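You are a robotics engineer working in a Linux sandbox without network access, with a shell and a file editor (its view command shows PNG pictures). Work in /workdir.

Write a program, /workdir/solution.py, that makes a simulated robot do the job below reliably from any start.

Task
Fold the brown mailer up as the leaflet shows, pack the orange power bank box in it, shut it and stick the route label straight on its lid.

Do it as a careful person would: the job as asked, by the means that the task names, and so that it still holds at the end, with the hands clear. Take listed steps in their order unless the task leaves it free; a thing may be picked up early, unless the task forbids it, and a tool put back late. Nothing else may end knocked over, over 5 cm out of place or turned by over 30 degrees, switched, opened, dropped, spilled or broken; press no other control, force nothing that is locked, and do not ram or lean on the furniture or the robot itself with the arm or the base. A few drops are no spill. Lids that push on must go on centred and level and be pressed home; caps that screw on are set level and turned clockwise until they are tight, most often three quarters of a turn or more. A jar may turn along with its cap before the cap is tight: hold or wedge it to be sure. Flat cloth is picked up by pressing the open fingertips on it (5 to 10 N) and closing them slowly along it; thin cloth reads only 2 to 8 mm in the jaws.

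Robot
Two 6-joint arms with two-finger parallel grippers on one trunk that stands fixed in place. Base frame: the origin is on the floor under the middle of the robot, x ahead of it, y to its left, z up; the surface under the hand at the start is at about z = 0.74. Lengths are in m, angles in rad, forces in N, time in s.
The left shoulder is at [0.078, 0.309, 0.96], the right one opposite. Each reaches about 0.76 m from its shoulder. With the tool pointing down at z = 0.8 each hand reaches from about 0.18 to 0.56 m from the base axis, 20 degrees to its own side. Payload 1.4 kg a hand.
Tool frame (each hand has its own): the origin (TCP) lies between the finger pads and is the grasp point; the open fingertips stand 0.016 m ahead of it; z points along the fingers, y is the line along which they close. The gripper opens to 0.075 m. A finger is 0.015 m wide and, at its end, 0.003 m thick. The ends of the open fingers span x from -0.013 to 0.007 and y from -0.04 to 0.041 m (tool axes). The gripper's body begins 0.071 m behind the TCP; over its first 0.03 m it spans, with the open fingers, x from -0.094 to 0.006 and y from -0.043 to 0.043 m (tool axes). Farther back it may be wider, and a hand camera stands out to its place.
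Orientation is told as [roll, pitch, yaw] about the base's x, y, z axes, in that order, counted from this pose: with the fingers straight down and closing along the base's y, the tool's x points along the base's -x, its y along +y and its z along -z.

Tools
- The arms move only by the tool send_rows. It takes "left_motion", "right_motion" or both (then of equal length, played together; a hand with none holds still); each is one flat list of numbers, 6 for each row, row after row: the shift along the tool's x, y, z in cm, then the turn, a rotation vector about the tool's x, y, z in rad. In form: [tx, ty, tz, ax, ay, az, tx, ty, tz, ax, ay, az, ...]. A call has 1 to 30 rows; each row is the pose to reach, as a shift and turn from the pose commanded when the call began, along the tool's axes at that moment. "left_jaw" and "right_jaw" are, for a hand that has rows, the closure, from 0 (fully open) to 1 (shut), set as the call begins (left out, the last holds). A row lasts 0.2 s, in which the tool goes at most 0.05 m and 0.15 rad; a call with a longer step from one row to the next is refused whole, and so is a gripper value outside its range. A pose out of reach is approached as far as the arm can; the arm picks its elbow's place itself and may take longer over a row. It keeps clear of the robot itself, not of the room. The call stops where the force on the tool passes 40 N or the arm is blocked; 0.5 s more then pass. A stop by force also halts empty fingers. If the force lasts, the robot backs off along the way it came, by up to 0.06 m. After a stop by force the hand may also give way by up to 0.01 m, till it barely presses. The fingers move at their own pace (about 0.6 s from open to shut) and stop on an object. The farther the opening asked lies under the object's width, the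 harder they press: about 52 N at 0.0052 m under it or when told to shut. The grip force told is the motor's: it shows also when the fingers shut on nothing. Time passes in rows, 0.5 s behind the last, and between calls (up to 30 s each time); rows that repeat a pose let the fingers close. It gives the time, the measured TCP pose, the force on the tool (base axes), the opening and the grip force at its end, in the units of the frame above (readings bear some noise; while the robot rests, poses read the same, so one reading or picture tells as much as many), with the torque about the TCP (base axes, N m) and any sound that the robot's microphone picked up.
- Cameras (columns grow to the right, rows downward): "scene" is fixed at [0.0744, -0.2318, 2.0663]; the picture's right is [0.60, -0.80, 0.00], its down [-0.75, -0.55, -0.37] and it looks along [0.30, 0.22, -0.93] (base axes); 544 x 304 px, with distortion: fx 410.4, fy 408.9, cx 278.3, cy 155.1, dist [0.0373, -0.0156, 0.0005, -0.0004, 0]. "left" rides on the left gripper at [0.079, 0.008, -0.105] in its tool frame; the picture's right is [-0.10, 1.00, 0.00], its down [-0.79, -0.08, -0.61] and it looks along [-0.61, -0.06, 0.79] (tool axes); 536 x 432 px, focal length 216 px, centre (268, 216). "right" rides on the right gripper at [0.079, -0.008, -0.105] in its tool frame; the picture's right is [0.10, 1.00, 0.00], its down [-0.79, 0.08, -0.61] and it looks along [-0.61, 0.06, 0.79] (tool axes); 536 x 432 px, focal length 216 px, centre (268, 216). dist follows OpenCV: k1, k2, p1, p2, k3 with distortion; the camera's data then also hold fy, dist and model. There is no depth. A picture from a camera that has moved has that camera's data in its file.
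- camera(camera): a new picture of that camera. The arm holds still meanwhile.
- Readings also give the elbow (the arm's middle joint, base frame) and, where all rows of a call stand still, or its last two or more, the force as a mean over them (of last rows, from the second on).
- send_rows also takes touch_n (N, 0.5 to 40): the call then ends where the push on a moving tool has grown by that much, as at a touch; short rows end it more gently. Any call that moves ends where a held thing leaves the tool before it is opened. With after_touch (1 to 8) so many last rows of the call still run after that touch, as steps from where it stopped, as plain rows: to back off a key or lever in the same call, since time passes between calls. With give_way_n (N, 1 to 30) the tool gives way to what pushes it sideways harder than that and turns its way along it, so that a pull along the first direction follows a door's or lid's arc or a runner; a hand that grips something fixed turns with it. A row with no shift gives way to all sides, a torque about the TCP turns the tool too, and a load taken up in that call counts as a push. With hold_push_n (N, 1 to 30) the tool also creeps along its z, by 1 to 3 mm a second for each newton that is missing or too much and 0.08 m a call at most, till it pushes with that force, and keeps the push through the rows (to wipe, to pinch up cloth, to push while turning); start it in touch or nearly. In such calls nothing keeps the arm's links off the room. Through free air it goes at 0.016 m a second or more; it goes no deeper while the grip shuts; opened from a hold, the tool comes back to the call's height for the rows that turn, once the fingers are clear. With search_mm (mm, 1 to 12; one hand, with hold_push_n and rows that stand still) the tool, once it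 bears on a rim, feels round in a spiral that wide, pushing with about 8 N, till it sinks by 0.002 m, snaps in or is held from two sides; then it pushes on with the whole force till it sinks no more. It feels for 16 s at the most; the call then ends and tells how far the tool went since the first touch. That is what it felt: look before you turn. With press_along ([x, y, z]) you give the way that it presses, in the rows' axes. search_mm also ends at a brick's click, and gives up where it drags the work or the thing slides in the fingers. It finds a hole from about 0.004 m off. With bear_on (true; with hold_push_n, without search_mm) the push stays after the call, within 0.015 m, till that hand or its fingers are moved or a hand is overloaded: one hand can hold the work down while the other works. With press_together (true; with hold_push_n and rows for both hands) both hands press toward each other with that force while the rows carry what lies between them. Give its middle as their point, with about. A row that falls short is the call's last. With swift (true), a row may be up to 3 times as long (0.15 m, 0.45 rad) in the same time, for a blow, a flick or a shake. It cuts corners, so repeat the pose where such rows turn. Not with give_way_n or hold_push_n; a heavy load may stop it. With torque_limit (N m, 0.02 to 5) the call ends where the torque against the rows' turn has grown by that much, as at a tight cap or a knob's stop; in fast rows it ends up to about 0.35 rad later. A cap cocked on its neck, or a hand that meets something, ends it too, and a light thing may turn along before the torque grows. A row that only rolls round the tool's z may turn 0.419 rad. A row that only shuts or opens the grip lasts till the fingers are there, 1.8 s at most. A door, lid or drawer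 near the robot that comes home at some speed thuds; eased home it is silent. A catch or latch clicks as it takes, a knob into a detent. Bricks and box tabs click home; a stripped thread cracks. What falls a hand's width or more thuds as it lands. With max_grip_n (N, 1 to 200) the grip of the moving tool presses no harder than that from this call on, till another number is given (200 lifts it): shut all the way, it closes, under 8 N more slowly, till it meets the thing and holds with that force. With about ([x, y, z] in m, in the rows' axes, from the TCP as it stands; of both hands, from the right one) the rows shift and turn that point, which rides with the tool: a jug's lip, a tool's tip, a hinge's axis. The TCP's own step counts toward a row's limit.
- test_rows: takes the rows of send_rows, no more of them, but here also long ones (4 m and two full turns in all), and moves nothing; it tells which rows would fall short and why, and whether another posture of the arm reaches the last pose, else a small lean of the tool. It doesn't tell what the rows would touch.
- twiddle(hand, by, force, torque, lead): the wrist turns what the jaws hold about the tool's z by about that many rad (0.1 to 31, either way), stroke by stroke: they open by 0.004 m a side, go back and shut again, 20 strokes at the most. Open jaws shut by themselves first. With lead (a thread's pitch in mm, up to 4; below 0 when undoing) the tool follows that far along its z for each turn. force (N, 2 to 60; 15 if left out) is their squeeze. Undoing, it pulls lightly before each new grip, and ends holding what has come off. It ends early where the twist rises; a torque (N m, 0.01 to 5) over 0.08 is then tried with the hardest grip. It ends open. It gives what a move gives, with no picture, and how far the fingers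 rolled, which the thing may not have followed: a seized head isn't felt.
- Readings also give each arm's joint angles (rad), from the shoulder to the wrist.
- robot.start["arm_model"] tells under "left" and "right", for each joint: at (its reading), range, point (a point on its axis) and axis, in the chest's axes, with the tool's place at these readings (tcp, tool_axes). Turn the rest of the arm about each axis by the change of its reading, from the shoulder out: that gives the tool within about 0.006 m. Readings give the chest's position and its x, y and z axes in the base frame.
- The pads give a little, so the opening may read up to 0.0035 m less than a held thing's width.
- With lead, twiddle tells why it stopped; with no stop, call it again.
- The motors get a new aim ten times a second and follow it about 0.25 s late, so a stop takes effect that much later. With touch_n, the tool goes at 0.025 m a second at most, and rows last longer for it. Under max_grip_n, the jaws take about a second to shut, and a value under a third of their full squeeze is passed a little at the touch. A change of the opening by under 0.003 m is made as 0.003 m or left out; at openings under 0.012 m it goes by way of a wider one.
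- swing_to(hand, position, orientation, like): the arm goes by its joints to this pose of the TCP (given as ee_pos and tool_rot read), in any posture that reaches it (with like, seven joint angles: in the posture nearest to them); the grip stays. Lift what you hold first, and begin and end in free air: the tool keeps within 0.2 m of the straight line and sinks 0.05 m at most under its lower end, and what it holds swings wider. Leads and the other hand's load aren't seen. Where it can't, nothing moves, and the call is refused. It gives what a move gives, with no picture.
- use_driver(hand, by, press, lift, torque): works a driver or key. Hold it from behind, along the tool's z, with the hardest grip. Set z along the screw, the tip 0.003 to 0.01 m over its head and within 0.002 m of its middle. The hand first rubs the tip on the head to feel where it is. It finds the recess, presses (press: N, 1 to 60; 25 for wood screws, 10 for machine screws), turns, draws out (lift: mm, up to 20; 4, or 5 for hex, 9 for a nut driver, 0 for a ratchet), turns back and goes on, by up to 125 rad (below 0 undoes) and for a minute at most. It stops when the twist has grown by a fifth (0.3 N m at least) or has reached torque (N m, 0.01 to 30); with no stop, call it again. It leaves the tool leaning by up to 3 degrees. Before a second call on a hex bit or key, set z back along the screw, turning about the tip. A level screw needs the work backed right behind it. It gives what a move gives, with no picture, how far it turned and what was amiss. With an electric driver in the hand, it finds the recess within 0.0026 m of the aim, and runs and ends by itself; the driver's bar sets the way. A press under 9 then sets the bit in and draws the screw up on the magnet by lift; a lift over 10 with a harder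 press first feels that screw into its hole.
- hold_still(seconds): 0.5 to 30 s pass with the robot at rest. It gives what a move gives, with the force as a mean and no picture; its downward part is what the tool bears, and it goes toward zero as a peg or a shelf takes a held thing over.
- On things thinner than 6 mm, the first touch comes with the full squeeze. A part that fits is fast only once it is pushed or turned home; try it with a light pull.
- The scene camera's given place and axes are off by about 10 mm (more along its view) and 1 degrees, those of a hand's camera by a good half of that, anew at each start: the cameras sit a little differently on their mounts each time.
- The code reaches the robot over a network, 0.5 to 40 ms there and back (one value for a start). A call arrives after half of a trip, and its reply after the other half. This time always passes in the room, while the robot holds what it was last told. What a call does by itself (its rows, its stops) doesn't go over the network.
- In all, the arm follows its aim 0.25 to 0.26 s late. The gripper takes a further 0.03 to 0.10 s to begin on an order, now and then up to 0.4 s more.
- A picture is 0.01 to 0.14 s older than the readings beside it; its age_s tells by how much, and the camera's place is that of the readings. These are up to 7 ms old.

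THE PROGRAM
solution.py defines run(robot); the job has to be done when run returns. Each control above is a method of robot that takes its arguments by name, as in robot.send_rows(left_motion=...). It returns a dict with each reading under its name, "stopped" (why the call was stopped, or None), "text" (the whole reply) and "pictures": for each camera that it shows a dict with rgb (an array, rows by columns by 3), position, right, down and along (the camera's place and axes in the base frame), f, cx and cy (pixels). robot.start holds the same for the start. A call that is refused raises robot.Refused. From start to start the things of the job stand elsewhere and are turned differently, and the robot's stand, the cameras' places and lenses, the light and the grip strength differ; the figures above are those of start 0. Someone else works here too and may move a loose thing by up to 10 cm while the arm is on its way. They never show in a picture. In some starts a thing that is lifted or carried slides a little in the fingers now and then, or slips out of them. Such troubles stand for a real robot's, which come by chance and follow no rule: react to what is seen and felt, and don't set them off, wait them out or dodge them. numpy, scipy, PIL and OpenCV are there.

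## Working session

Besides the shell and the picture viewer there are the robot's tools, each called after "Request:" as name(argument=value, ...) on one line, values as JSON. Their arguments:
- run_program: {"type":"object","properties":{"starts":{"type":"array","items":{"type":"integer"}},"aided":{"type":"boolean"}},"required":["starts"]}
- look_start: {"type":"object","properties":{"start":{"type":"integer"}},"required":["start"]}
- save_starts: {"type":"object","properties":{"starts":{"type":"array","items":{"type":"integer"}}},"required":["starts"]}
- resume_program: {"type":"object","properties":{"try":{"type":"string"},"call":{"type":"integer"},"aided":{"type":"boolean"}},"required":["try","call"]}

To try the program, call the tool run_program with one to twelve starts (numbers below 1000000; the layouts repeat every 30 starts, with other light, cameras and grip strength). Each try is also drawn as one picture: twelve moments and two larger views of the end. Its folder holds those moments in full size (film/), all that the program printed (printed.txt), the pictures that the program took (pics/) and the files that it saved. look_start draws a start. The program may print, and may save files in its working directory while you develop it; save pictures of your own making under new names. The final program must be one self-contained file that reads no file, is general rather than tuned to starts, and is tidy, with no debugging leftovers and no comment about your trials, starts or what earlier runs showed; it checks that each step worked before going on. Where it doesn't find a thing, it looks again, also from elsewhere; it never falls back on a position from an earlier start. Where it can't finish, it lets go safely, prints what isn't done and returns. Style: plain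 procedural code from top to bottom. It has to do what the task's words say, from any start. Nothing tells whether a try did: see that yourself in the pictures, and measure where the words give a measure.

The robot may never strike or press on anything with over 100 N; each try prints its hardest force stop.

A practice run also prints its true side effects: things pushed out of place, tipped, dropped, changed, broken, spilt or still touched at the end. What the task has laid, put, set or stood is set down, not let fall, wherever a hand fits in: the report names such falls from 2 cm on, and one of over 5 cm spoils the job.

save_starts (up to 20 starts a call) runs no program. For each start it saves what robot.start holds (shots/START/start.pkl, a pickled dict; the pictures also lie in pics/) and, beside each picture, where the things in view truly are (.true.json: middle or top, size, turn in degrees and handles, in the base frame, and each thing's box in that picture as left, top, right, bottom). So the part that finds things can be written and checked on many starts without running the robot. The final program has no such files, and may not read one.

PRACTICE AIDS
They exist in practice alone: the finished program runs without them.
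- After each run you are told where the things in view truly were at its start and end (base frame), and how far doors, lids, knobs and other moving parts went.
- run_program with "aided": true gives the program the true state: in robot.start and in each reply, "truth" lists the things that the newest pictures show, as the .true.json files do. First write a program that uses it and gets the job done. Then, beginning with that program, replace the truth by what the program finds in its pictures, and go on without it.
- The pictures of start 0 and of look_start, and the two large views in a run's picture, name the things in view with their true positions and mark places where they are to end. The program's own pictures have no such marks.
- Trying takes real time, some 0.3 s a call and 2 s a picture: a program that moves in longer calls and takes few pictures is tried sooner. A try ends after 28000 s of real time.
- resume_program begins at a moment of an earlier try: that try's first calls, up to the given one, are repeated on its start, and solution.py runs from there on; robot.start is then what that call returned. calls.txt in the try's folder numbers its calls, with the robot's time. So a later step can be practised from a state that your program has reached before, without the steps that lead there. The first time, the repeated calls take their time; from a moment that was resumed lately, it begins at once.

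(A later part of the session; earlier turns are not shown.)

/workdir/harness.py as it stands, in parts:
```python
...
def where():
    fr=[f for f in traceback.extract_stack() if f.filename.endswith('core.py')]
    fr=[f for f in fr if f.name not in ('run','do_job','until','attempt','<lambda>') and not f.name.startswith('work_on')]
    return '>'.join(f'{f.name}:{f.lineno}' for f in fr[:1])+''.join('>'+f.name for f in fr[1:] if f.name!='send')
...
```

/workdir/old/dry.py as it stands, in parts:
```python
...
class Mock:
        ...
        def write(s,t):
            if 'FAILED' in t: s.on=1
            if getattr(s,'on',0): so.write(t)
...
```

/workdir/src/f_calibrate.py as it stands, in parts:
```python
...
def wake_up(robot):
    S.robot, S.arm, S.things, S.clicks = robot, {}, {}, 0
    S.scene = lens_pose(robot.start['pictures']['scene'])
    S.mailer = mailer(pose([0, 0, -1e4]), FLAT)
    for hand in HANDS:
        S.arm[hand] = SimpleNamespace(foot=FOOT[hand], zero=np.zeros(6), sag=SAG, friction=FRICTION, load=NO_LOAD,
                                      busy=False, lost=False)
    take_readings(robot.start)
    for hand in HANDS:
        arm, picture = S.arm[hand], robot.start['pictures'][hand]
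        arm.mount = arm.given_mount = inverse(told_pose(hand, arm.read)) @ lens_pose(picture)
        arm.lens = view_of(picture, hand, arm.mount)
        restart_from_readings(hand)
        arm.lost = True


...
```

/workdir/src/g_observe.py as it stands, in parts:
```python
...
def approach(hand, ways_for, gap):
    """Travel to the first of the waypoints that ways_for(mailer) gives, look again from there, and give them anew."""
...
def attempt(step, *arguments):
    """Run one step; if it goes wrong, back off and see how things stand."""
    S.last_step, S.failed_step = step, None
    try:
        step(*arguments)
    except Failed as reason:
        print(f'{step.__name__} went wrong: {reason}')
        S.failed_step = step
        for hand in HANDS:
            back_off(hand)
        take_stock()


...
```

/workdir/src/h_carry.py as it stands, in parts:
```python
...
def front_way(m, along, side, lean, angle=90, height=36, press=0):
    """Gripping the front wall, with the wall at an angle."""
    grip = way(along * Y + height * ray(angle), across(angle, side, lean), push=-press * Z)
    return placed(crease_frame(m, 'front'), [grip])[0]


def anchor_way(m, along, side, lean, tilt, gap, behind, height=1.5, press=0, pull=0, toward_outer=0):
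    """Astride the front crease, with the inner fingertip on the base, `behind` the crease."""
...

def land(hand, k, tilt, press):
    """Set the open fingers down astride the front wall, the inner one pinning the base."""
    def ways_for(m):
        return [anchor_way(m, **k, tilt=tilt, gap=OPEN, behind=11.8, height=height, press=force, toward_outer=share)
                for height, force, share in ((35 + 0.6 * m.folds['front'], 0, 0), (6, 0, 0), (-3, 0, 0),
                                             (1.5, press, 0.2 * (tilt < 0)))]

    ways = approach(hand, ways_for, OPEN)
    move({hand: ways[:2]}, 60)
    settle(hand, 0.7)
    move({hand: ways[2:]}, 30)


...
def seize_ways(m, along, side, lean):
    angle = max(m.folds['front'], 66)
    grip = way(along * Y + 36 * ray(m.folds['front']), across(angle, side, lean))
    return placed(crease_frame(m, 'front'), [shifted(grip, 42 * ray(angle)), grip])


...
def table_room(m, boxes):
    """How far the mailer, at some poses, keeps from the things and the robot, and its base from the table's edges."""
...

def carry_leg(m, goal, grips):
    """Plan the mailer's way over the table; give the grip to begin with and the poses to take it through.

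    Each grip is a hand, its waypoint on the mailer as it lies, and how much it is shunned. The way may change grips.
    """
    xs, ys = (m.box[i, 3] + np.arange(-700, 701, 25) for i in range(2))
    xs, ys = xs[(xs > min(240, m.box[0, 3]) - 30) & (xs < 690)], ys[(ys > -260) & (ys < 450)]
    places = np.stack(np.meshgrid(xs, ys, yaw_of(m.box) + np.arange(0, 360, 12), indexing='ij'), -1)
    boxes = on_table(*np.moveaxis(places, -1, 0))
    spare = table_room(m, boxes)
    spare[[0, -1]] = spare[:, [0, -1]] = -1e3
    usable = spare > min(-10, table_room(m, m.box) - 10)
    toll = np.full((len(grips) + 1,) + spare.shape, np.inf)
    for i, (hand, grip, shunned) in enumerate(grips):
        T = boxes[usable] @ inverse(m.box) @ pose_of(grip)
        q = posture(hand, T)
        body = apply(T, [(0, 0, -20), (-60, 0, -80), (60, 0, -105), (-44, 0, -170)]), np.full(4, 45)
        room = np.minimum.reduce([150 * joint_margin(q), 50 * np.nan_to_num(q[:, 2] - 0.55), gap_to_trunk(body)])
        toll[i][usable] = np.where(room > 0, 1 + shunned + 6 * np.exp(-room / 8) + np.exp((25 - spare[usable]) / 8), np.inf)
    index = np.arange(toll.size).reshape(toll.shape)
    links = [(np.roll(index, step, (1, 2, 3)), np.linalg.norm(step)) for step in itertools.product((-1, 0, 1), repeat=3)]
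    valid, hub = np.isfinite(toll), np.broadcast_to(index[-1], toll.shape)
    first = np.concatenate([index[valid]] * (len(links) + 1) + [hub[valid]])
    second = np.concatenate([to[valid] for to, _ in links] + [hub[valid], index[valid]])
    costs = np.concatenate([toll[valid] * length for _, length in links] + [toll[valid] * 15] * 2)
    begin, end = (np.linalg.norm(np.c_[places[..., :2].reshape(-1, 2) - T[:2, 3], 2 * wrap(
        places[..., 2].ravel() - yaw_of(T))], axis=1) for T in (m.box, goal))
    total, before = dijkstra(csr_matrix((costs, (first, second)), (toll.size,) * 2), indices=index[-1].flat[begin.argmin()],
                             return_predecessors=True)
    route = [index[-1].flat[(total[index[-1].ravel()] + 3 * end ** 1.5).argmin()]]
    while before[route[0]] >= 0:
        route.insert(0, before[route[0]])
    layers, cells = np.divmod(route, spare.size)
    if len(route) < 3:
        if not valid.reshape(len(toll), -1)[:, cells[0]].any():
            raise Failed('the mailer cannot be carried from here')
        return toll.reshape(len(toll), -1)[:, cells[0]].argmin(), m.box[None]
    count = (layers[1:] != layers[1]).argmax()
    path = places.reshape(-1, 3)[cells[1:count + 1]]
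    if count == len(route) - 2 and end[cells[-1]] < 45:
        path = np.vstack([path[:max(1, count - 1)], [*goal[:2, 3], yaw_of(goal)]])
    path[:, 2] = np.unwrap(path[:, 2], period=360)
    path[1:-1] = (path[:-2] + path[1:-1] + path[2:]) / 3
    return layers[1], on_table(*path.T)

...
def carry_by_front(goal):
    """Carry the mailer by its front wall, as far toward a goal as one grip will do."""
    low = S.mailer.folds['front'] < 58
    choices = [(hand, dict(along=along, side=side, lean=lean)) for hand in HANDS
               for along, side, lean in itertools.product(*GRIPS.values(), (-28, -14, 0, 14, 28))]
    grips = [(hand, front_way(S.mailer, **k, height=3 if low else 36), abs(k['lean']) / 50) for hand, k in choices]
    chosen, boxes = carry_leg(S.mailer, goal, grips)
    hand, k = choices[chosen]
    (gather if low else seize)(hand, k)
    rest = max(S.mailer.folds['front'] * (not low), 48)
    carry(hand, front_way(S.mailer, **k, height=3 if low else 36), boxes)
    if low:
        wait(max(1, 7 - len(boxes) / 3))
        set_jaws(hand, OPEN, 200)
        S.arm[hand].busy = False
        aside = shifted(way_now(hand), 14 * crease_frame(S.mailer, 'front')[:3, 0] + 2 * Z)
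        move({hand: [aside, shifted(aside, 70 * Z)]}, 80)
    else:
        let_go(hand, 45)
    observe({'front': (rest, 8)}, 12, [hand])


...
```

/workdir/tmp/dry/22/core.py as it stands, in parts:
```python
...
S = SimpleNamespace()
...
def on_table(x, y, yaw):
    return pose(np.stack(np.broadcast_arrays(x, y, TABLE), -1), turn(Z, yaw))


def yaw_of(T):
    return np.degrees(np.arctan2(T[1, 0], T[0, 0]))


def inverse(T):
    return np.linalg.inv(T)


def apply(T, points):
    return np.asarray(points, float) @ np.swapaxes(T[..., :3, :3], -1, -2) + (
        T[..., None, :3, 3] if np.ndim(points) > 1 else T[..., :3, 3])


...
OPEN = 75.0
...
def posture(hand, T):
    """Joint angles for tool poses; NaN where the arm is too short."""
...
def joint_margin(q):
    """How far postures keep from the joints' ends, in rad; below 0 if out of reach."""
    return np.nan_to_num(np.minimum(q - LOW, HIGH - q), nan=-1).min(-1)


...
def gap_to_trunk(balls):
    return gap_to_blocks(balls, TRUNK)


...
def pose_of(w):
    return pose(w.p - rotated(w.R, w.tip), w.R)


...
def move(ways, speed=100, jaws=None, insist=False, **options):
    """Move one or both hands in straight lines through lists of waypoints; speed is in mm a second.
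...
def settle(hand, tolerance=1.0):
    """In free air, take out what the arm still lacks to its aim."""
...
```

```bash
cd /workdir; cat src/l_lid.py src/m_label.py src/n_run.py
```

```text
# ---------------------------------------------------------------- the wings, the tuck flap and the lid
# One hand holds the lid by its tuck flap, and so folds that, while the other pushes a wing in.

LID = 99.7
# Shutting: the angles of the lid and the tuck flap, then how far up each the fingers bear, and how hard.
SHUTTING = ((25, 76, 46, 0, 31, 1.8), (44, 87, 46, 0, 31, 2.5), (50, 98, 46, 1.5, 32, 3), (53, 108, 46, 3.2, 34, 3.7),
            (54, 117, 46, 4.5, 36, 4), (61, 117, 46, 4.8, 35, 4), (68, 112, 46, 4.5, 33, 3.5))


def aimed(m, hand, p, bearing, rise, roll, push=(0, 0, 0)):
    """A shut fingertip at p. The hand stands toward a bearing in the mailer's frame, and its wrist is rolled so far."""
    fingers = -rotated(m.box[:3, :3], cos(rise) * (cos(bearing) * X + sin(bearing) * Y) + sin(rise) * Z)
    wrist = p - fingers * (TIP[2] + LINKS[5, 2]) - S.arm[hand].foot[:3, 3]
    return way(p, pointing(fingers, np.cross(np.cross(Z, wrist), fingers), roll), push=push)


def tuck_way(m, along, side, lean, tuck, lid, press=0, height=28):
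    """Gripping the tuck flap, with it and the lid at some angles, and pressing the mailer onto the table."""
    grip = way(along * Y + LID * ray(lid) + height * ray(lid + tuck), across(lid + tuck, side, lean),
               push=-press * (cos(lid) * X + 0.6 * sin(lid) * Z))
    return placed(crease_frame(m, 'lid'), [grip])[0]


def beside_tuck(m, along, side, lean, tuck, lid):
    return shifted(tuck_way(m, along, side, lean, tuck, lid, height=58), back=8 + np.abs(lean) / 3)


def tuck_ways(m, slant, lid, tuck, **grip):
    begin = m.folds['tuck'] + 1.2 * slant, m.folds['lid'] - 0.2 * slant
    ways = [beside_tuck(m, **grip, tuck=begin[0], lid=begin[1]), tuck_way(m, **grip, tuck=begin[0], lid=begin[1])]
    for share in np.linspace(0, 1, 6):
        angles = mix(m.folds['tuck'] + slant, tuck, share), mix(m.folds['lid'], lid, share)
        press = np.minimum(min(6.5, 25 * share), 4.6 / np.maximum(0.3, sin(sum(angles))))
        ways.append(tuck_way(m, **grip, tuck=angles[0], lid=angles[1], press=press))
    return ways


def untuck_ways(m, last, lid, tuck, **grip):
    """Easing the tuck flap back before it is let go; the last time, the lid is pulled up on the way."""
    rest = 0.735 * tuck - 18
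    angles = [(85, -3, 4.5), (68, 12, 3.5), (58, 28, 2), (62, 8, 1)] if last else [(rest + 20, lid, 4), (rest, lid, 0)]
    return [tuck_way(m, **grip, tuck=a, lid=b, press=press) for a, b, press in angles] + [
        beside_tuck(m, **grip, tuck=angles[-1][0], lid=angles[-1][1])]


def plan_tuck(m, mark):
    hand, last = OTHER[WORKER[mark]], m.folds['wing' + OPPOSITE[mark]] > 70

    def rooms(slant, **k):
        ways = tuck_ways(m, slant, **k)
        return [ease(hand, ways + untuck_ways(m, last, **k), 10, blocks_of(m, 'front', 'outer')),
                ease(hand, ways[:2], 60, blocks_of(m, 'wing', 'lid')),
                ease(hand, ways[-1:], 3, blocks_of(folded(m, {'lid': -16}), 'wing', 'lid'))]
    return search(rooms, 14, along=(-35, 0, 35), side=[1, -1], lean=(-60, 0, 60), slant=(0, 5, 38), lid=(-22, -16, -10),
                  tuck=(104, 108, 112) if last else (60, 90, 105))


def wing_ways(m, mark, bearing_out, rise_out, roll_out, bearing, rise, roll):
    sign, T, begin = SIGN[mark], m.poses['lid'], min(m.folds['wing' + mark], 30)
    root = apply(T, [sign * 76.8, 162.5, 1.5])

    def toward(angle):
        return T[:3, :3] @ (sign * cos(angle) * X + sin(angle) * Z)

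    def at(p, share, push=(0, 0, 0)):
        return aimed(m, WORKER[mark], root + p, 90 - sign * (90 + mix(bearing_out, bearing, share)),
                     mix(rise_out, rise, share), mix(roll_out, roll, share), push)

    return [at(far * toward(begin) + behind * toward(begin - 90), 0) for far, behind in ((85, 22), (40, 16))] + [
        at(37 * toward(angle) + 6 * toward(angle - 90), np.clip((angle - 30) / 110, 0, 1), toward(angle + 90) * angle / 70)
        for angle in [(begin + 40) / 2, *np.linspace(40, 155, 6)]]


def plan_wing(m, mark, holding):
    """`holding` is how the other hand holds the tuck flap."""
    m = folded(m, {name: holding[name] for name in ('lid', 'tuck')})
    around = (blocks_of(m, 'lid', 'tuck', 'outer', 'top', 'front'),
              balls_at(OTHER[WORKER[mark]], tuck_ways(m, **holding)[-1], 3))
    return search(lambda **k: [ease(WORKER[mark], wing_ways(m, mark, **k), 0, *around) + 4], 14, bearing_out=(-25, -5, 8),
                  rise_out=(10, 30, 60), roll_out=(-110, 0, 110), bearing=(0, 20, 50), rise=(0, 20, 50), roll=(-110, 0, 110))


def fold_wing(mark):
    hand, holder, name = WORKER[mark], OTHER[WORKER[mark]], 'wing' + mark
    holding, last = agreed(plan_tuck(S.mailer, mark)), S.mailer.folds['wing' + OPPOSITE[mark]] > 70
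    park(hand)
    ways = approach(holder, lambda m: tuck_ways(m, **holding), 60)
    move({holder: ways[:2]}, 60)
    move({holder: ways[2:3]}, 30, {holder: 25})
    grasp(holder, 25, 1, 6)
    move({holder: ways[3:]}, 70)
    held = S.mailer = folded(S.mailer, {name: holding[name] for name in ('lid', 'tuck')})
    k = agreed(plan_wing(S.mailer, mark, holding))
    reach(hand, wing_ways(S.mailer, mark, **k), 0)
    observe({'lid': (holding['lid'], 5)}, 7)
    ways = wing_ways(S.mailer, mark, **k)
    move({hand: ways[:5]}, 70)
    drive({hand: ways[5:] + ways[-1:]}, 10)
    wait(7)
    move({hand: [ways[7], ways[6], shifted(ways[5]), shifted(ways[5], 45 * SIGN[mark] * S.mailer.box[:3, 0])]}, 70)
    ways = untuck_ways(held, last, **{name: value for name, value in holding.items() if name != 'slant'})
    move({holder: ways[:-1]}, 60)
    set_jaws(holder, 24, 200)
    S.arm[holder].busy = False
    move({holder: ways[-1:]})
    observe({name: (85, 20), 'tuck': (0.735 * holding['tuck'] - 17, 8), 'lid': (4 if last else -16, 7)}, 5, HANDS)


def lid_ways(m, bearing, rise, roll):
    """The left fingertip follows the lid down and keeps it from rising; at last it presses it home."""
    F = crease_frame(m, 'lid')
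    steps = [(m.folds['lid'], 46, 0, 18)] + [(lid, far, push, 2.5 if push else 7) for lid, _, far, push, _, _ in SHUTTING]
    return [aimed(m, 'left', apply(F, 35 * Y + far * ray(lid) + off * ray(lid - 90)), bearing, rise, roll,
                  push * F[:3, :3] @ ray(lid + 90)) for lid, far, push, off in steps + [(79, 47, 4, 2.5), (90, 48, 8, 1.5)]]


def tuck_in_ways(m, bearing, rise, roll):
    """The right fingertip pulls the lid down by its tuck flap, and bends that in till it is past the front wall."""
    F, begin = crease_frame(m, 'lid'), (m.folds['lid'], m.folds['tuck'])
    steps = [(*begin, 33, 0, 22), (*begin, 31, 0, 5)] + [(lid, tuck, far, push, 4.5) for lid, tuck, _, _, far, push in SHUTTING]
    ways = [aimed(m, 'right', apply(F, 15 * Y + LID * ray(lid) + far * ray(lid + tuck) + off * ray(lid + tuck - 90)),
                  bearing, rise, roll, push * F[:3, :3] @ ray(lid + tuck + 90)) for lid, tuck, far, push, off in steps]
    return ways + [shifted(ways[-1], 22 * Z - 30 * m.box[:3, 1])]


def plan_shutting(m):
    stages = [blocks_of(folded(m, {'lid': lid, 'tuck': tuck})) for lid, tuck in
              ((m.folds['lid'], m.folds['tuck']), SHUTTING[0][:2], SHUTTING[-2][:2], (90, 90))]

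    def left_rooms(**k):
        ways = lid_ways(m, **k)
        return [ease('left', ways)] + [ease('left', [ways[i]], 0, blocks) for i, blocks in zip((0, 1, -4, -1), stages)]

    def right_rooms(**k):
        ways, others = tuck_in_ways(m, **k), lid_ways(m, **left.options)
        return [ease('right', ways)] + [ease('right', [ways[i]], 0, blocks, balls_at('left', others[j], 0))
                                        for i, j, blocks in zip((1, 2, -3), (0, 1, -4), stages)]

    left = search(left_rooms, bearing=(110, 170, 200), rise=(25, 50, 70), roll=(-110, 0, 110))
    right = search(right_rooms, bearing=(-50, -35, -20), rise=(38, 50, 65), roll=(-110, 0, 110))
    return SimpleNamespace(room=min(left.room, right.room), options=(left.options, right.options))


def shut_lid():
    left, right = agreed(plan_shutting(S.mailer))
    reach('left', lid_ways(S.mailer, **left), 0)
    S.arm['left'].busy = True
    tucking = approach('right', lambda m: tuck_in_ways(m, **right), 0)
    following = lid_ways(S.mailer, **left)
    move({'left': following[:1], 'right': tucking[:2]}, 50)
    drive({'left': following[1:-2], 'right': tucking[2:-1]}, 10, 40)
    move({'left': following[-2:-1], 'right': tucking[-1:]}, 40)
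    move({'left': following[-1:]}, 30)
    wait(8)
    move({'left': [shifted(following[-1], 45 * Z)]})
    S.arm['left'].busy = False
    observe({'lid': (88, 8), 'tuck': (88, 3)}, 10, HANDS)


def station_for_lid():
    def plan_wings(m, mark):
        m = folded(m, {'wing+': 90, 'tuck': 48, 'lid': -16}) if mark == '-' else m
        holding = plan_tuck(m, mark)
        return min(holding, plan_wing(m, mark, holding.options), key=lambda plan: plan.room)

    ready = {'wing+': 90, 'wing-': 90, 'tuck': 62, 'lid': 5}
    planners = [lambda m: plan_shutting(folded(m, ready)), lambda m: plan_label(folded(m, {**ready, 'lid': 90, 'tuck': 90}))]
    planners += [functools.partial(plan_wings, mark=mark) for mark in SIGN if S.mailer.folds['wing' + mark] < 70]
    if not S.packed:
        planners.append(lambda m: best_hand(plan_packing, m)[1])
    return station(S.mailer, np.array([435, 90, -90]), planners)


def work_on_lid():
    if not S.packed or S.failed_step:
        goal = station_for_lid()
        if not is_at(goal):
            return attempt(carry_by_side, goal)
    if S.arm['left'].busy:
        return attempt(let_go, 'left', 30, 65)
    if not S.packed:
        return attempt(pack_bank)
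    for mark in SIGN:
        if S.mailer.folds['wing' + mark] <= 70:
            return attempt(fold_wing, mark)
    attempt(shut_lid)


# ---------------------------------------------------------------- the label
# The right hand takes the label by its free end, sloping so that the far end meets the lid first. The left rubs it down.

SLOPE = 33
ON_LID = pose([21, -1, 61.5])       # in the mailer's frame, as the leaflet shows


def label_way(frame, bearing, side, depth, up, back=0):
    """The fingertips `depth` along a label from its free end, and `up` over it."""
    fingers, camera_side = sin(bearing) * X + cos(bearing) * Y, side * (cos(bearing) * X - sin(bearing) * Y)
    R = turn(X, -30) @ pointing(fingers, camera_side)
    return placed(frame, [shifted(way((depth - LABEL[1]) * Y + up * Z, R), back=back)])[0]


def picking_ways(label, **k):
    return [label_way(label, **k, depth=depth, up=up) for depth, up in ((-14, 4), (14, 4), (14, 70))]


def laying_way(frame, slope, up=0, back=0, **k):
    """Holding the label at a slope, with its far end where it belongs."""
    return label_way(frame, **k, depth=74 - 64 * cos(slope), up=64 * sin(slope) + up, back=back)


def rubbing_ways(m, x, y, bearing, rise, roll):
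    return [aimed(m, 'left', apply(m.box, [x, y, ON_LID[2, 3] + up]), bearing, rise, roll, -press * Z)
            for up, press in ((9, 0), (0, 0), (0, 7), (9, 0))]


def plan_label(m):
    label, frame = S.things['feeder'][0] @ inverse(FEEDER_AT), m.box @ ON_LID
    holding = search(lambda **k: [ease('right', picking_ways(label, **k), 24) + 14, ease('right', [
        laying_way(frame, *how, **k) for how in ((SLOPE, 30), (8, 0), (8, 4, 35))], 10)], bearing=(-25, 0, 25), side=[1, -1])
    other = balls_at('right', laying_way(frame, 8, **holding.options), 10)
    rubbing = search(lambda **k: [ease('left', rubbing_ways(m, 21, 20, **k) + rubbing_ways(m, 21, 3, **k), 0, blocks_of(m), other) + 5],
                     bearing=(100, 160, 200), rise=(45, 70, 85), roll=(-110, 0, 110))
    return SimpleNamespace(room=min(holding.room, rubbing.room), options=(holding.options, rubbing.options))


def see_label(near, stages):
    """Look at the label from over it with the left camera."""
    postures = looks_at('left', near[:3, 3], 170, 260, 50)
    cameras = (forward('left', postures) @ S.arm['left'].mount)[:, :3, 3]
    corners = apply(near, LABEL * [(1, 1, 0), (1, -1, 0), (-1, 1, 0), (-1, -1, 0)])
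    costs = [hidden(eye, corners, balls_now('right')).sum() - 2 * unit(eye - near[:3, 3])[2] for eye in cameras]
    for i in np.argsort(costs + 0.1 * np.linalg.norm(postures - S.arm['left'].q, axis=1))[:2]:
        travel('left', postures[i], 0)
        seen = find_label(look('left'), near, stages)
        if seen is not None:
            return seen
    raise Failed('the label is not to be seen')


def stick_label():
    k, rubbing = agreed(plan_label(S.mailer))
    label = S.things['feeder'][0] @ inverse(FEEDER_AT)
    postures = looks_at('right', label[:3, 3], 150, 230, 50)
    begin = posture('right', pose_of(picking_ways(label, **k)[0]))
    travel('right', postures[np.linalg.norm(postures - begin, axis=1).argmin()], 24)
    label = find_label(look('right'), label, [(21, 3, 9, 3), (3, 0.5, 3, 0.5)])
    if label is None:
        S.things['feeder'] = (find(find_feeder, 'the label feeder') @ FEEDER_AT, FEEDER)
        raise Failed('the label is not where it was')
    S.things['feeder'] = (label @ FEEDER_AT, FEEDER)
    ways = reach('right', picking_ways(label, **k), 24)
    settle('right')
    move({'right': ways[1:2]}, 40)
    settle('right')
    grasp('right', 15, -1, 3)
    move({'right': ways[2:]}, 40)
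    sloping = pose([0, 37 - 37 * cos(SLOPE), 37 * sin(SLOPE)], turn(X, -SLOPE))
    held = inverse(pose_of(laying_way(np.eye(4), SLOPE, **k))) @ sloping
    S.arm['right'].load = np.c_[apply(held, [(-15, 18, 0), (15, 18, 0)]), [24, 24]]
    approach('right', lambda m: [laying_way(m.box @ ON_LID, SLOPE, 30, **k)], None)
    settle('right')
    held = inverse(tool_pose('right')) @ see_label(tool_pose('right') @ held, [(15, 3, 15, 3), (3, 0.5, 3, 0.5)])
    observe()
    frame = S.mailer.box @ ON_LID @ sloping @ inverse(pose_of(laying_way(np.eye(4), SLOPE, **k)) @ held)
    frame = pose([*frame[:2, 3], TABLE + ON_LID[2, 3]], turn(Z, yaw_of(frame)))
    S.arm['right'].load = NO_LOAD
    move({'right': [laying_way(frame, SLOPE, 12, **k)]}, 40)
    settle('right')
    reach('left', [shifted(rubbing_ways(S.mailer, 21, 20, **rubbing)[0], 60 * Z)], 0)
    S.labelled = True
    move({'right': [laying_way(frame, slope, **k) for slope in (SLOPE, 28, 21, 14, 8)]}, 30)
    move({'left': rubbing_ways(S.mailer, 21, 20, **rubbing) + rubbing_ways(S.mailer, 21, 3, **rubbing)[:3]}, 40)
    move({'right': [laying_way(frame, 8, 4, **k)]}, jaws={'right': 12}, max_grip_n=200)
    S.arm['right'].busy = False
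    wait(0.5)
    move({'right': [laying_way(frame, 8, 4, 35, **k)]}, 30)
    move({'left': rubbing_ways(S.mailer, 21, 3, **rubbing)[3:]})


def rub_label():
    rubbing = agreed(plan_label(S.mailer))[1]
    park('right')
    observe()
    spots = [(21 + x, y) for y in (-28, -5, 24) for x in (-16, 16)]
    move({'left': [w for spot in spots for w in rubbing_ways(S.mailer, *spot, **rubbing)]}, 60)
    move({'left': [shifted(way_now('left'), 50 * Z)]})
    S.rubbed = True


# ---------------------------------------------------------------- the job

def measure_up():
    for _ in range(3):
        try:
            return calibrate()
        except Failed as reason:
            print('Measuring up went wrong:', reason)
    raise Failed('the arms could not be calibrated')


def until(done, work, most, what, creases=()):
    """Work on one stage of the job, a step at a time, till it is seen to be done."""
    S.creases, S.last_step, S.failed_step = creases, None, None
    for _ in range(most):
        if done():
            return
        work()
    if not done():
        raise Failed(what)


def do_job():
    until(bank_is_clear, lambda: attempt(park_bank), 5, 'the power bank box is in the way')
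    until(lambda: S.mailer.folds['back'] > 86, work_on_walls, 22, 'the front and back walls are not up', ['front', 'back', 'lid'])
    for mark in '-+':
        creases = ['front', 'back'] + [kind + mark for kind in ('front ear', 'back ear', 'outer', 'top', 'inner')]
        until(lambda: S.locked[mark], lambda: work_on_side(mark), 16, 'a side wall is not rolled in', creases)
        if S.arm['right'].busy:
            attempt(let_go, 'right', 30, 55)
    until(lambda: S.mailer.folds['lid'] > 80, work_on_lid, 16, 'the mailer is not packed and shut', ['lid', 'tuck', 'wing+', 'wing-'])
    until(lambda: S.labelled, lambda: attempt(stick_label), 3, 'the label is not on the lid')
    until(lambda: S.rubbed, lambda: attempt(rub_label), 2, 'the label is not rubbed down')


def run(robot):
    wake_up(robot)
    S.locked, S.packed, S.labelled, S.rubbed = {'-': False, '+': False}, False, False, False
    try:
        measure_up()
        do_job()
        print('Done.')
    except Failed as reason:
        print('Not done:', reason)
    for hand in HANDS:
        back_off(hand)
        try:
            park(hand)
        except Failed as reason:
            print('While parking:', reason)
```

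```bash
cd /workdir; cat harness.py dry.py build.py; cat tmp/t_reach.py; cat tmp/ov.py
```

```text
"""dev only: logs against the truth, snapshots for resume"""
import pickle,glob,copy,sys,time,os,traceback,io
import core
from core import *
np.set_printoptions(precision=0,suppress=True,linewidth=200)
TN={'front':'front wall','back':'back wall','lid':'lid','tuck':'tuck flap'}
for m,s in (('+','right '),('-','left ')):
    for a,b in (('front ear','front ear'),('back ear','back ear'),('outer','outer wall'),('top','wall top'),('inner','inner wall'),('wing','lid wing')): TN[a+m]=s+b
def short(k): return (''.join(w[0] for w in k.split()) if ' ' in k else k[:2])+(k[-1] if k[-1] in '+-' else '')
def true_mailer(T):
    t=T['brown mailer']; return mailer(on_table(*np.array(t['centre'][:2])*1e3,t['yaw']),{k:T.get('brown mailer '+TN[k],{}).get('now',0.) for k in NAMES[1:]})
def I(a): return '('+','.join('%.0f'%v for v in np.ravel(a))+')'
D=SimpleNamespace(n=0,t=0,truth={},fresh=set(),pics=[],snaps={},last={},box=None,obs=[],dry=False,stop=None)
def log(*a):
    with open('log.txt','a') as f: print(*a,file=f)
def where():
    fr=[f for f in traceback.extract_stack() if f.filename.endswith('core.py')]
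    fr=[f for f in fr if f.name not in ('run','do_job','until','attempt','<lambda>') and not f.name.startswith('work_on')]
    return '>'.join(f'{f.name}:{f.lineno}' for f in fr[:1])+''.join('>'+f.name for f in fr[1:] if f.name!='send')
def changes():
    if 'brown mailer' not in D.truth: return ''
    m=true_mailer(D.truth); out=[f'{short(k)}={v:.0f}' for k,v in m.folds.items() if abs(v-D.last.get(k,0))>1.5 and not D.last.update({k:v})]
    if D.box is None: D.box=m.box
    d=inverse(D.box)@m.box
    if np.abs(d[:2,3]).max()>2 or abs(yaw_of(d))>1.5: out.append('box'+I([*d[:2,3],yaw_of(d)])); D.box=m.box
    t=D.truth['brown mailer']
    if t['tilt']>1: out.append('tilt%d'%t['tilt'])
    for k,name in (('orange power bank box','bank'),('route label','label')):
        if k in D.truth:
            t=D.truth[k]; v=np.r_[np.array(t['centre'])*1e3,t['yaw'],t['tilt']]
            if np.abs(v-D.last.get(k,0)).max()>2.5: out.append(name+I(v)); D.last[k]=v
    return ' '.join(out)
class Spy:
    def __init__(s,rb): s.rb=rb; s.start=rb.start; s.Refused=rb.Refused; s.take(rb.start)
    def take(s,r):
        if r.get('truth'): D.fresh={t['name'] for t in r['truth']}
        for t in r.get('truth',[]): D.truth[t['name']]=t
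        D.t=r.get('t',D.t)
    def __getattr__(s,name):
        def f(**k):
            r=getattr(s.rb,name)(**k); D.n+=name!='test_rows'; s.take(r); notes=[l[:120] for l in r.get('text','').split('\n') if re.search('heard|out of reach|stopped',l)]
            hs=[h for h in HANDS if h+'_motion' in k]; tips=[]
            for h in hs:
                arm=S.arm[h]; keep=arm.read; arm.read=np.array(r[h+'_joint angles'])[JOINTS]
                if 'brown mailer' in D.truth: tips.append(h[0]+I(apply(inverse(true_mailer(D.truth).box)@tool_pose(h),TIP))+'e'+I(apply(tool_pose(h),TIP)-apply(forward(h,arm.q),TIP))+'g%.0f/%.0f'%(r[h+'_finger_gap']*1e3,r[h+'_finger_force']))
                arm.read=keep
            c=changes()
            if name!='camera' or c: log(' ',D.n,where(),*tips,c,*notes)
            if name=='camera':
                c=k['camera']; p=dict(r['pictures'][c]); p['rgb']=cv2.imencode('.png',np.asarray(p['rgb']))[1]
                D.pics.append(dict(n=D.n,camera=c,picture=p,T=S.scene if c=='scene' else tool_pose(c)@S.arm[c].mount,truth=copy.deepcopy(D.truth),fresh=set(D.fresh),where=where()))
            return r
        return f
def state():
    d={k:v for k,v in vars(S).items() if k not in ('robot','last_step','failed_step')}; d['arm']={h:SimpleNamespace(**{k:v for k,v in vars(a).items() if k!='lens'}) for h,a in S.arm.items()}
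    return copy.deepcopy(d)
def snap(): D.snaps[D.n]=dict(S=state(),truth=copy.deepcopy(D.truth),t=D.t)
def save(): pickle.dump(D.snaps,open('snaps.pkl','wb')); pickle.dump(dict(pics=D.pics,obs=D.obs),open('pics.pkl','wb'))
def wrap_fn(name,make): setattr(core,name,make(getattr(core,name)))
def errors():
    if 'brown mailer' not in D.truth: return ''
    t=true_mailer(D.truth); d=inverse(t.box)@S.mailer.box
    return 'err'+I([*d[:2,3],yaw_of(d)])+' '+' '.join(f"{short(k)}{v:.0f}/{S.mailer.folds[k]:.0f}"+('' if 'brown mailer '+TN[k] in D.fresh else '?') for k,v in t.folds.items() if abs(v-S.mailer.folds[k])>3.5 or k=='front' and v<30)
class Stop(Exception): pass
def _attempt(f):
    def g(step,*a):
        if D.stop and D.stop(step.__name__,a): raise Stop()
        snap(); log('==',D.n,step.__name__,*[I([*x[:2,3],yaw_of(x)]) if np.ndim(x) else x for x in a],'at',I([*S.mailer.box[:2,3],yaw_of(S.mailer.box)]),'t=%.0f cpu=%.0f'%(D.t,time.process_time())); f(step,*a)
    return g
def _observe(f):
    def g(*a,**k):
        n=D.n
        try: f(*a,**k)
        finally: log('  obs',D.n,''.join(p['camera'][0] for p in D.pics if p['n']>n),errors())
    return g
def _track(f):
    def g(views,m,spread):
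        r=f(views,m,spread); D.obs.append(dict(n=D.n,count=len(views),box=m.box,folds=m.folds,spread=spread,fit=(r.mailer.box,r.mailer.folds)))
        mf=[misfit(v,r.mailer) for v in views]
        if max(mf)>.02 or r.count<80: log('    fit',r.count,np.round(mf,3).tolist())
        return r
    return g
def _agreed(f):
    def g(p):
        os_=p.options if isinstance(p.options,tuple) else [p.options]
        log('    plan %.0f'%p.room,*[f'{k}={v:.0f}' for o in os_ for k,v in o.items()]); return f(p)
    return g
def _solve(f):
    def g(s,t,b):
        r=f(s,t,b)
        if len(t)==2: log('    calibration',len(s),[v is not None for v in t.values()],'misfit %.2f'%r,errors())
        return r
    return g
def _print(*a): print(D.n,*a); log('!!',D.n,*a)
def install():
    for n,w in (('attempt',_attempt),('observe',_observe),('track_mailer',_track),('agreed',_agreed),('solve_calibration',_solve)): wrap_fn(n,w)
    core.print=_print
def main(robot,res=None,stop=None,job=None):
    install(); D.stop=stop; spy=Spy(robot)
    try:
        if not res: core.run(spy)
        else:
            d=pickle.load(open(glob.glob(f'/workdir/runs/{res[0]}*/snaps.pkl')[0],'rb'))[res[1]]; D.n=res[1]; now=dict(D.truth); D.truth={**d['truth'],**now}
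            st=pickle.load(open('/workdir/shots/%d/start.pkl'%(int(glob.glob(f'/workdir/runs/{res[0]}*')[0].split('start')[1])%30),'rb'))
            vars(S).update(d['S']); S.robot=spy; S.last_step=S.failed_step=None
            for h in HANDS: S.arm[h].lens=view_of(st['pictures'][h],h,S.arm[h].mount)
            old={h:S.arm[h].read for h in HANDS}; take_readings(robot.start); log('resumed: joints differ %.0f'%(max(np.abs(old[h]-S.arm[h].read).max() for h in HANDS)*1e3),errors())
            try: (job or core.do_job)(); print('Done.')
            except Failed as e: _print('Not done:',e)
    except Stop: snap(); log('== stop',D.n,'t=%.0f cpu=%.0f'%(D.t,time.process_time()))
    finally:
        save(); log('end',D.n,'t=%.0f cpu=%.0f'%(D.t,time.process_time()))
        os.system('cp /workdir/core.py .')
"""dev only: the whole job against a robot that does as told"""
import sys,os,pickle,json,traceback
os.environ['OMP_NUM_THREADS']='1'
import harness,core
from harness import *
ROOMS=pickle.load(open('/workdir/tmp/rooms.pkl','rb'))
class Mock:
    class Refused(Exception): pass
    def __init__(s,n):
        st=pickle.load(open(f'/workdir/shots/{n}/start.pkl','rb')); st['text']=''
        s.start=st; s.r=dict(st); s.t=0; s.seen={0}; s.gap={h:75 for h in HANDS}; s.last=False
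        s.T={h:pose(np.array(st[h+'_ee_pos'])*1e3,Rotation.from_euler('xyz',st[h+'_tool_rot']).as_matrix()@DOWN) for h in HANDS}
    def warn(s,t):
        l=where()
        if l not in s.seen: s.seen.add(l); print('  !',l,t)
    def set(s,h,T):
        s.T[h]=T; q=motor_angles(h,T); o=OTHER[h]
        if joint_margin(q)<-.006: s.warn(f'range {h} {np.round(q,2).tolist()}'); return
        b=arm_balls(h,q,s.gap[h]); g=gap_to_trunk(b); d=gap_to_balls(b,arm_balls(o,motor_angles(o,s.T[o]),s.gap[o])); e=gap_to_blocks(b,obstacles())
        if g<0 or d<4 or e<-3: s.warn(f'{h} trunk {g:.0f} hands {d:.0f} things {e:.0f}')
        if s.last: T=told_pose(h,S.arm[h].aim); q=S.arm[h].aim
        s.r[h+'_ee_pos']=list(T[:3,3]/1e3); s.r[h+'_tool_rot']=list(Rotation.from_matrix(T[:3,:3]@DOWN).as_euler('xyz')); s.r[h+'_joint angles']=list(np.insert(q,2,0))
        s.r[h+'_finger_gap']=s.gap[h]/1e3
    def swing_to(s,hand,position,orientation,like=None): s.set(hand,pose(np.array(position)*1e3,Rotation.from_euler('xyz',orientation).as_matrix()@DOWN)); return s.out(2)
    def out(s,t): s.t+=t; s.r['t']=s.t; return dict(s.r)
    def send_rows(s,**k):
        T0=dict(s.T); R={h:np.reshape(k[h+'_motion'],(-1,6)) for h in HANDS if h+'_motion' in k}; n=len(next(iter(R.values()))); w=where()
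        assert all(np.isfinite(r).all() for r in R.values()),w
        for h in R:
            if h+'_jaw' in k: s.gap[h]=max((1-k[h+'_jaw'])*75,0 if 'grasp' not in w else 49 if 'bank' in w else 9 if 'seize_side' in w else 2)
        s.r['text']='heard: click' if 'roll_side' in w else ''
        for i in range(n):
            s.last=i==n-1
            for h in R: s.set(h,T0[h]@pose(R[h][i,:3]*10,from_rotvec(R[h][i,3:])))
        return s.out(n*.2+.5)
    def hold_still(s,seconds): return s.out(seconds)
def dry(n):
    r=ROOMS[n]; os.makedirs(f'/workdir/tmp/dry/{n}',exist_ok=True); os.chdir(f'/workdir/tmp/dry/{n}'); open('log.txt','w')
    def calibrate():
        for h in HANDS: park(h)
        S.table=r['table']; S.edges=GRID[S.table].min(0)[:2],GRID[S.table].max(0)[:2]
        S.things=dict(leaflet=(r['leaflet']@LEAFLET_AT,LEAFLET),feeder=(r['label']@FEEDER_AT,FEEDER),bank=(r['bank'],BANK)); S.mailer=mailer(r['box'],FLAT)
    def observe(folds=None,shift=2.5,eyes=()):
        folds=folds or {}; m=S.mailer=folded(S.mailer,{k:a for k,(a,_) in folds.items()}); doubts={k:d for k,(_,d) in folds.items()}
        if eyes: take_best_view(eyes,m,mailer_spread(2.5,1,doubts),[k for k in folds if doubts[k]>4])
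    core.calibrate=calibrate; core.observe=observe; core.look=lambda c:None; core.find_bank=lambda v,T=None:r['bank'] if T is None else T; core.find_label=lambda v,T,s:T
    m=Mock(n); main(m)
    print(n,' '.join(''.join(w[:2] for w in l.split()[2].split('_'))+(l.split()[3] if '(' in l.split()[3] else '') for l in open('log.txt') if l.startswith('==') and 'carry' in l or 'shove' in l and l.startswith('==')),'low:',[l.split()[1] for l in open('log.txt') if l.startswith('    plan') and int(l.split()[1])<8],'t=%.0f calls=%d cpu=%.0f'%(m.t,D.n,time.process_time()))
if __name__=='__main__': dry(int(sys.argv[1]))
import glob,sys
def source(): return ''.join(open(f).read() for f in sorted(glob.glob('/workdir/src/*.py')))
if __name__=='__main__': open(sys.argv[1] if len(sys.argv)>1 else '/workdir/core.py','w').write(source())
import sys; sys.path.insert(0,'/workdir')
from core import *
import pickle,time
np.set_printoptions(precision=0,suppress=True,linewidth=200)
R=pickle.load(open('/workdir/tmp/rooms.pkl','rb'))
class B: pass
def setup(n):
    b=B(); b.start=pickle.load(open(f'/workdir/shots/{n}/start.pkl','rb')); b.start.setdefault('text',''); wake_up(b); r=R[n]
    S.table=r['table']; S.edges=GRID[S.table].min(0)[:2],GRID[S.table].max(0)[:2]
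    S.things=dict(leaflet=(r['leaflet']@LEAFLET_AT,LEAFLET),feeder=(r['label']@FEEDER_AT,FEEDER),bank=(r['bank'],BANK)); S.mailer=mailer(r['box'],FLAT)
    for h in HANDS: S.arm[h].q=parking(h)
    return b
if __name__=='__main__':
  for n in range(12,30):
    b=setup(n); t=time.time(); m=S.mailer; bank=S.things.pop('bank'); out=[]
    v=view_of(b.start['pictures']['scene'],'scene',S.scene); f,sc=search_mailer(v,mailer(on_table(420, 80, 0), FLAT), [(270, 15, 180, 6), (12, 4, 4, 1)]); out.append("%.2f"%sc); locate_camera(v,f,m.box,spreads(10,1),(6,4,3,3,3)); fb=find_bank(v)
    for h in HANDS: p=plan_pinch(m,h); out.append('%s %4.0f lean %3.0f'%(h[0],p.room,p.options['lean']))
    print(n,m.box[:2,3],'%.0f'%yaw_of(m.box),'front',apply(m.box,[0,-81,0])[:2],*out,'edge',S.edges[0][0],'bank',bank[0][:2,3],None if fb is None else (fb-bank[0])[:2,3],'feeder',S.things['feeder'][0][:2,3],'leaf',R[n]['leaflet'][:2,3])
def why(hand, ways, gap=0, blocks=(), other=None):
    q = posture(hand, np.array([pose_of(w) for w in ways])); aims = motor_aims(hand, q, TIP, np.array([w.push for w in ways]))
    balls, told = arm_balls(hand, q, gap), arm_balls(hand, aims, gap); body = (balls[0][..., 6:, :], balls[1][6:])
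    r = dict(joint=150 * np.minimum(joint_margin(q),joint_margin(aims)), elbow=50 * (q[..., 2] - 0.55), trunk=gap_to_trunk(told) - 8, table=gap_to_table(body) + 8, things=gap_to_blocks(balls, obstacles()) - 5, blocks=gap_to_blocks(body, blocks) + 8)
    if other: r['other']=np.minimum(gap_to_balls(balls, other), gap_to_balls(told, other)) - 8
    for k,v in r.items():
        if not np.min(v)>30: print('   ',k,v, np.minimum(q-LOW,HIGH-q).argmin(1) if k=='joint' else '')
import sys; sys.path.insert(0,'/workdir')
from core import *
from PIL import Image,ImageDraw
def overlay(v,m,k=1.5,reach=4,tag=''):
    im=Image.fromarray(v.rgb.astype(np.uint8)); e=visible_edges(v,m); miss,tr=measure_edges(v,e,reach)
    if v.camera=='scene':
        c=project(v,m.box[None,:3,3])[0][0].astype(int); o=c-[67,50]; im=im.crop((*o,*(o+[134,100]))); k*=4
    else: o=np.array([0,0]); im=im.crop((0,0,536,400))
    im=im.resize((int(im.width*k),int(im.height*k)),Image.BICUBIC); d=ImageDraw.Draw(im); d.text((2,2),tag,fill=(255,255,0))
    for p,t in zip((e.pixels+.5-o)*k,tr): d.ellipse([p[0]-1,p[1]-1,p[0]+1,p[1]+1],fill=(0,255,0) if t==1 else (255,255,0) if t else (255,0,0))
    return im
def grid(W,c=2,f='/workdir/tmp/a.png'):
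    w,h=W[0].size; O=Image.new('RGB',(w*c,h*((len(W)+c-1)//c)))
    for i,a in enumerate(W): O.paste(a,(i%c*w,i//c*h))
    O.save(f)
```

```bash
cd /workdir; python - <<'E'
import re
p='src/h_carry.py'; s=open(p).read()
old=s[s.index('def carry_leg'):s.index('    begin, end = (np.linalg.norm(np.c_[places')]
new='''def carry_leg(m, goal, grips):
    """Plan the mailer's way over the table; give the grip to begin with and the poses to take it through.

    Each grip is a hand, how much it is shunned, and a waypoint each for taking hold and for carrying. The way may change grips.
    """
    xs, ys = (m.box[i, 3] + np.arange(-700, 701, 25) for i in range(2))
    xs, ys = xs[(xs > min(240, m.box[0, 3]) - 30) & (xs < 690)], ys[(ys > -260) & (ys < 450)]
    places = np.stack(np.meshgrid(xs, ys, yaw_of(m.box) + np.arange(0, 360, 12), indexing='ij'), -1)
    boxes = on_table(*np.moveaxis(places, -1, 0))
    spare = table_room(m, boxes)
    spare[[0, -1]] = spare[:, [0, -1]] = -1e3
    usable = spare > min(-10, table_room(m, m.box) - 10)
    taking, toll = np.full((2, len(grips) + 1) + spare.shape, np.inf)
    for i, (hand, shunned, *ways) in enumerate(grips):
        for costs, w in zip((taking, toll), ways):
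            T = boxes[usable] @ (inverse(m.box) @ pose_of(w))
            q = posture(hand, T)
            body = apply(T, [(0, 0, -20), (-60, 0, -80), (60, 0, -105), (-44, 0, -170)]), np.full(4, 45)
            room = np.minimum.reduce([150 * joint_margin(q), 50 * np.nan_to_num(q[:, 2] - 0.55), gap_to_trunk(body)])
            costs[i][usable] = np.where(room > 0, 1 + shunned + 6 * np.exp(-room / 8) + np.exp((25 - spare[usable]) / 8), np.inf)
    index, taking = np.arange(toll.size).reshape(toll.shape), np.maximum(taking, toll)
    links = [(np.roll(index, step, (1, 2, 3)), np.linalg.norm(step)) for step in itertools.product((-1, 0, 1), repeat=3)]
    valid, hub = np.isfinite(taking), np.broadcast_to(index[-1], toll.shape)
    first = np.concatenate([index[np.isfinite(toll)]] * len(links) + [index[valid], hub[valid]])
    second = np.concatenate([to[np.isfinite(toll)] for to, _ in links] + [hub[valid], index[valid]])
    costs = np.concatenate([toll[np.isfinite(toll)] * length for _, length in links] + [taking[valid] * 15] * 2)
'''
s=s.replace(old,new)
s=s.replace("return toll.reshape(len(toll), -1)[:, cells[0]].argmin(), m.box[None]","return taking.reshape(len(toll), -1)[:, cells[0]].argmin(), m.box[None]")
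s=s.replace("""    grips = [(hand, front_way(S.mailer, **k, height=3 if low else 36), abs(k['lean']) / 50) for hand, k in choices]
""","""    whims = np.random.default_rng(S.failures).random(len(choices)) * min(S.failures, 1)
    grips = [(hand, abs(k['lean']) / 50 + whim, (landing_ways(S.mailer, k, 0, 0) if low else seize_ways(S.mailer, **k))[0],
              front_way(S.mailer, **k, height=3 if low else 36)) for (hand, k), whim in zip(choices, whims)]
""")
old=s[s.index('def land(hand'):s.index("    move({hand: ways[:2]}, 60)\n    settle(hand, 0.7)")]
new='''def landing_ways(m, k, tilt, press):
    return [anchor_way(m, **k, tilt=tilt, gap=OPEN, behind=11.8, height=height, press=force, toward_outer=share)
            for height, force, share in ((35 + 0.6 * m.folds['front'], 0, 0), (6, 0, 0), (-3, 0, 0), (1.5, press, 0.2 * (tilt < 0)))]


def land(hand, k, tilt, press):
    """Set the open fingers down astride the front wall, the inner one pinning the base."""
    ways = approach(hand, lambda m: landing_ways(m, k, tilt, press), OPEN)
'''
s=s.replace(old,new)
open(p,'w').write(s)
p='src/g_observe.py'; s=open(p).read()
s=s.replace("        S.failed_step = step\n","        S.failed_step, S.failures = step, S.failures + 1\n")
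open(p,'w').write(s)
p='src/f_calibrate.py'; s=open(p).read()
s=s.replace("S.robot, S.arm, S.things, S.clicks = robot, {}, {}, 0","S.robot, S.arm, S.things, S.clicks, S.failures = robot, {}, {}, 0, 0")
open(p,'w').write(s)
E
python build.py; time timeout 500 python dry.py 22; grep -v '^  [0-9]' tmp/dry/22/log.txt | cut -c1-200
```

```text
== 4 park_bank at (358,-9,-56) t=9 cpu=0
    plan 26 side=-1 lean=0 x=380 y=560 turned=0
== 13 pinch_front at (358,-9,-56) t=22 cpu=1
    plan 25 along=-28 side=-1 lean=0
  obs 14  
  obs 21  
== 21 pinch_front at (358,-9,-56) t=43 cpu=1
    plan 25 along=-28 side=-1 lean=0
  obs 22  
  obs 29  
== 29 pinch_front at (358,-9,-56) t=62 cpu=1
    plan 25 along=-28 side=-1 lean=0
  obs 30  
  obs 37  
== 37 carry_by_front (410,60,0) at (358,-9,-56) t=83 cpu=2
  obs 39  
  obs 59  
== 59 fold_front at (410,60,0) t=120 cpu=4
    plan 25 along=-28 side=-1 lean=29
  obs 61  
  obs 70  
== 70 raise_back at (410,60,0) t=152 cpu=4
    plan 25 along=-28 side=-1 lean=0
    plan 23 side=1 lean_out=-30 lean=-1
  obs 72  
  obs 80  
  obs 87  
== 87 fold_back at (410,48,0) t=196 cpu=5
    plan 25 along=-28 side=-1 lean=0
    plan 23 side=1 lean_out=-18 lean=-5
  obs 89  
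  obs 102  
== 102 carry_by_front (410,20,-85) at (410,48,0) t=229 cpu=6
  obs 104  
  obs 111  
== 111 fold_ear front ear- at (410,20,-85) t=252 cpu=9
  obs 113  
    plan 25 rise_out=53 rise=55 lean=-0 roll_out=12 roll=6
  obs 119  
  obs 128  
== 128 fold_ear back ear- at (410,20,-85) t=293 cpu=9
    plan 24 rise_out=53 rise=55 lean=19 roll_out=13 roll=44
  obs 129  
  obs 138  
== 138 nudge_back at (410,20,-85) t=317 cpu=10
    plan 19 rise=20 lean=11 roll=-16
  obs 142  
== 142 roll_side - at (410,20,-85) t=328 cpu=10
    plan 25 rise=40 lean_out=0 lean=35
  obs 147  
  obs 158  
== 158 let_go right 30 55 at (410,20,-85) t=353 cpu=10
== 160 carry_by_side (410,120,-92) at (410,20,-85) t=355 cpu=12
  obs 163  
  obs 168  
== 168 fold_ear front ear+ at (410,120,-92) t=369 cpu=12
    plan 25 rise_out=52 rise=56 lean=2 roll_out=-20 roll=-18
  obs 169  
  obs 178  
== 178 fold_ear back ear+ at (410,120,-92) t=393 cpu=13
    plan 24 rise_out=52 rise=56 lean=32 roll_out=-22 roll=-77
  obs 179  
  obs 188  
== 188 roll_side + at (410,120,-92) t=418 cpu=13
    plan 15 rise=40 lean_out=1 lean=36
  obs 193  
  obs 204  
== 204 let_go left 30 65 at (410,120,-92) t=443 cpu=16
== 206 pack_bank at (410,120,-92) t=445 cpu=18
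    plan 24 side=-1 turned=0 lean=2
end 212 t=458 cpu=19Traceback (most recent call last):
  File "/workdir/dry.py", line 49, in <module>
    if __name__=='__main__': dry(int(sys.argv[1]))
                             ~~~^^^^^^^^^^^^^^^^^^
  File "/workdir/dry.py", line 47, in dry
    m=Mock(n); main(m)
               ~~~~^^^
  File "/workdir/harness.py", line 101, in main
    if not res: core.run(spy)
                ~~~~~~~~^^^^^
  File "/workdir/core.py", line 2439, in run
    do_job()
    ~~~~~~^^
  File "/workdir/core.py", line 2429, in do_job
    until(lambda: S.mailer.folds['lid'] > 80, work_on_lid, 16, 'the mailer is not packed and shut', ['lid', 'tuck', 'wing+', 'wing-'])
    ~~~~~^^^^^^^^^^^^^^^^^^^^^^^^^^^^^^^^^^^^^^^^^^^^^^^^^^^^^^^^^^^^^^^^^^^^^^^^^^^^^^^^^^^^^^^^^^^^^^^^^^^^^^^^^^^^^^^^^^^^^^^^^^^^^
  File "/workdir/core.py", line 2416, in until
    work()
    ~~~~^^
  File "/workdir/core.py", line 2290, in work_on_lid
    return attempt(pack_bank)
  File "/workdir/harness.py", line 68, in g
    snap(); log('==',D.n,step.__name__,*[I([*x[:2,3],yaw_of(x)]) if np.ndim(x) else x for x in a],'at',I([*S.mailer.box[:2,3],yaw_of(S.mailer.box)]),'t=%.0f cpu=%.0f'%(D.t,time.process_time())); f(step,*a)
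                                                                                                                                                                                                   ~^^^^^^^^^
  File "/workdir/core.py", line 1400, in attempt
    step(*arguments)
    ~~~~^^^^^^^^^^^^
  File "/workdir/core.py", line 2099, in pack_bank
    ways = approach(hand, lambda m: [bank_way(in_mailer(m, turned), **k, up=78)], None)
  File "/workdir/core.py", line 1359, in approach
    before = reach(hand, ways_for(S.mailer), gap)
  File "/workdir/core.py", line 1352, in reach
    make_room(hand, ways, gap)
    ~~~~~~~~~^^^^^^^^^^^^^^^^^
  File "/workdir/core.py", line 1345, in make_room
    near = min(gap_to_balls(balls_at(hand, w, gap), balls_now(other)) for w in ways) < 45
           ~~~^^^^^^^^^^^^^^^^^^^^^^^^^^^^^^^^^^^^^^^^^^^^^^^^^^^^^^^^^^^^^^^^^^^^^^
  File "/workdir/core.py", line 1345, in <genexpr>
    near = min(gap_to_balls(balls_at(hand, w, gap), balls_now(other)) for w in ways) < 45
                            ~~~~~~~~^^^^^^^^^^^^^^
  File "/workdir/core.py", line 623, in balls_at
    return arm_balls(hand, posture(hand, pose_of(w)), gap)
  File "/workdir/core.py", line 320, in arm_balls
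    fingers = [(x, s * (y + gap / 2), z, r) for x, y, z, r in FINGER_BALLS for s in (1, -1)]
                            ~~~~^~~
TypeError: unsupported operand type(s) for /: 'NoneType' and 'int'

real	0m18.812s
user	0m18.064s
sys	0m0.659s
```

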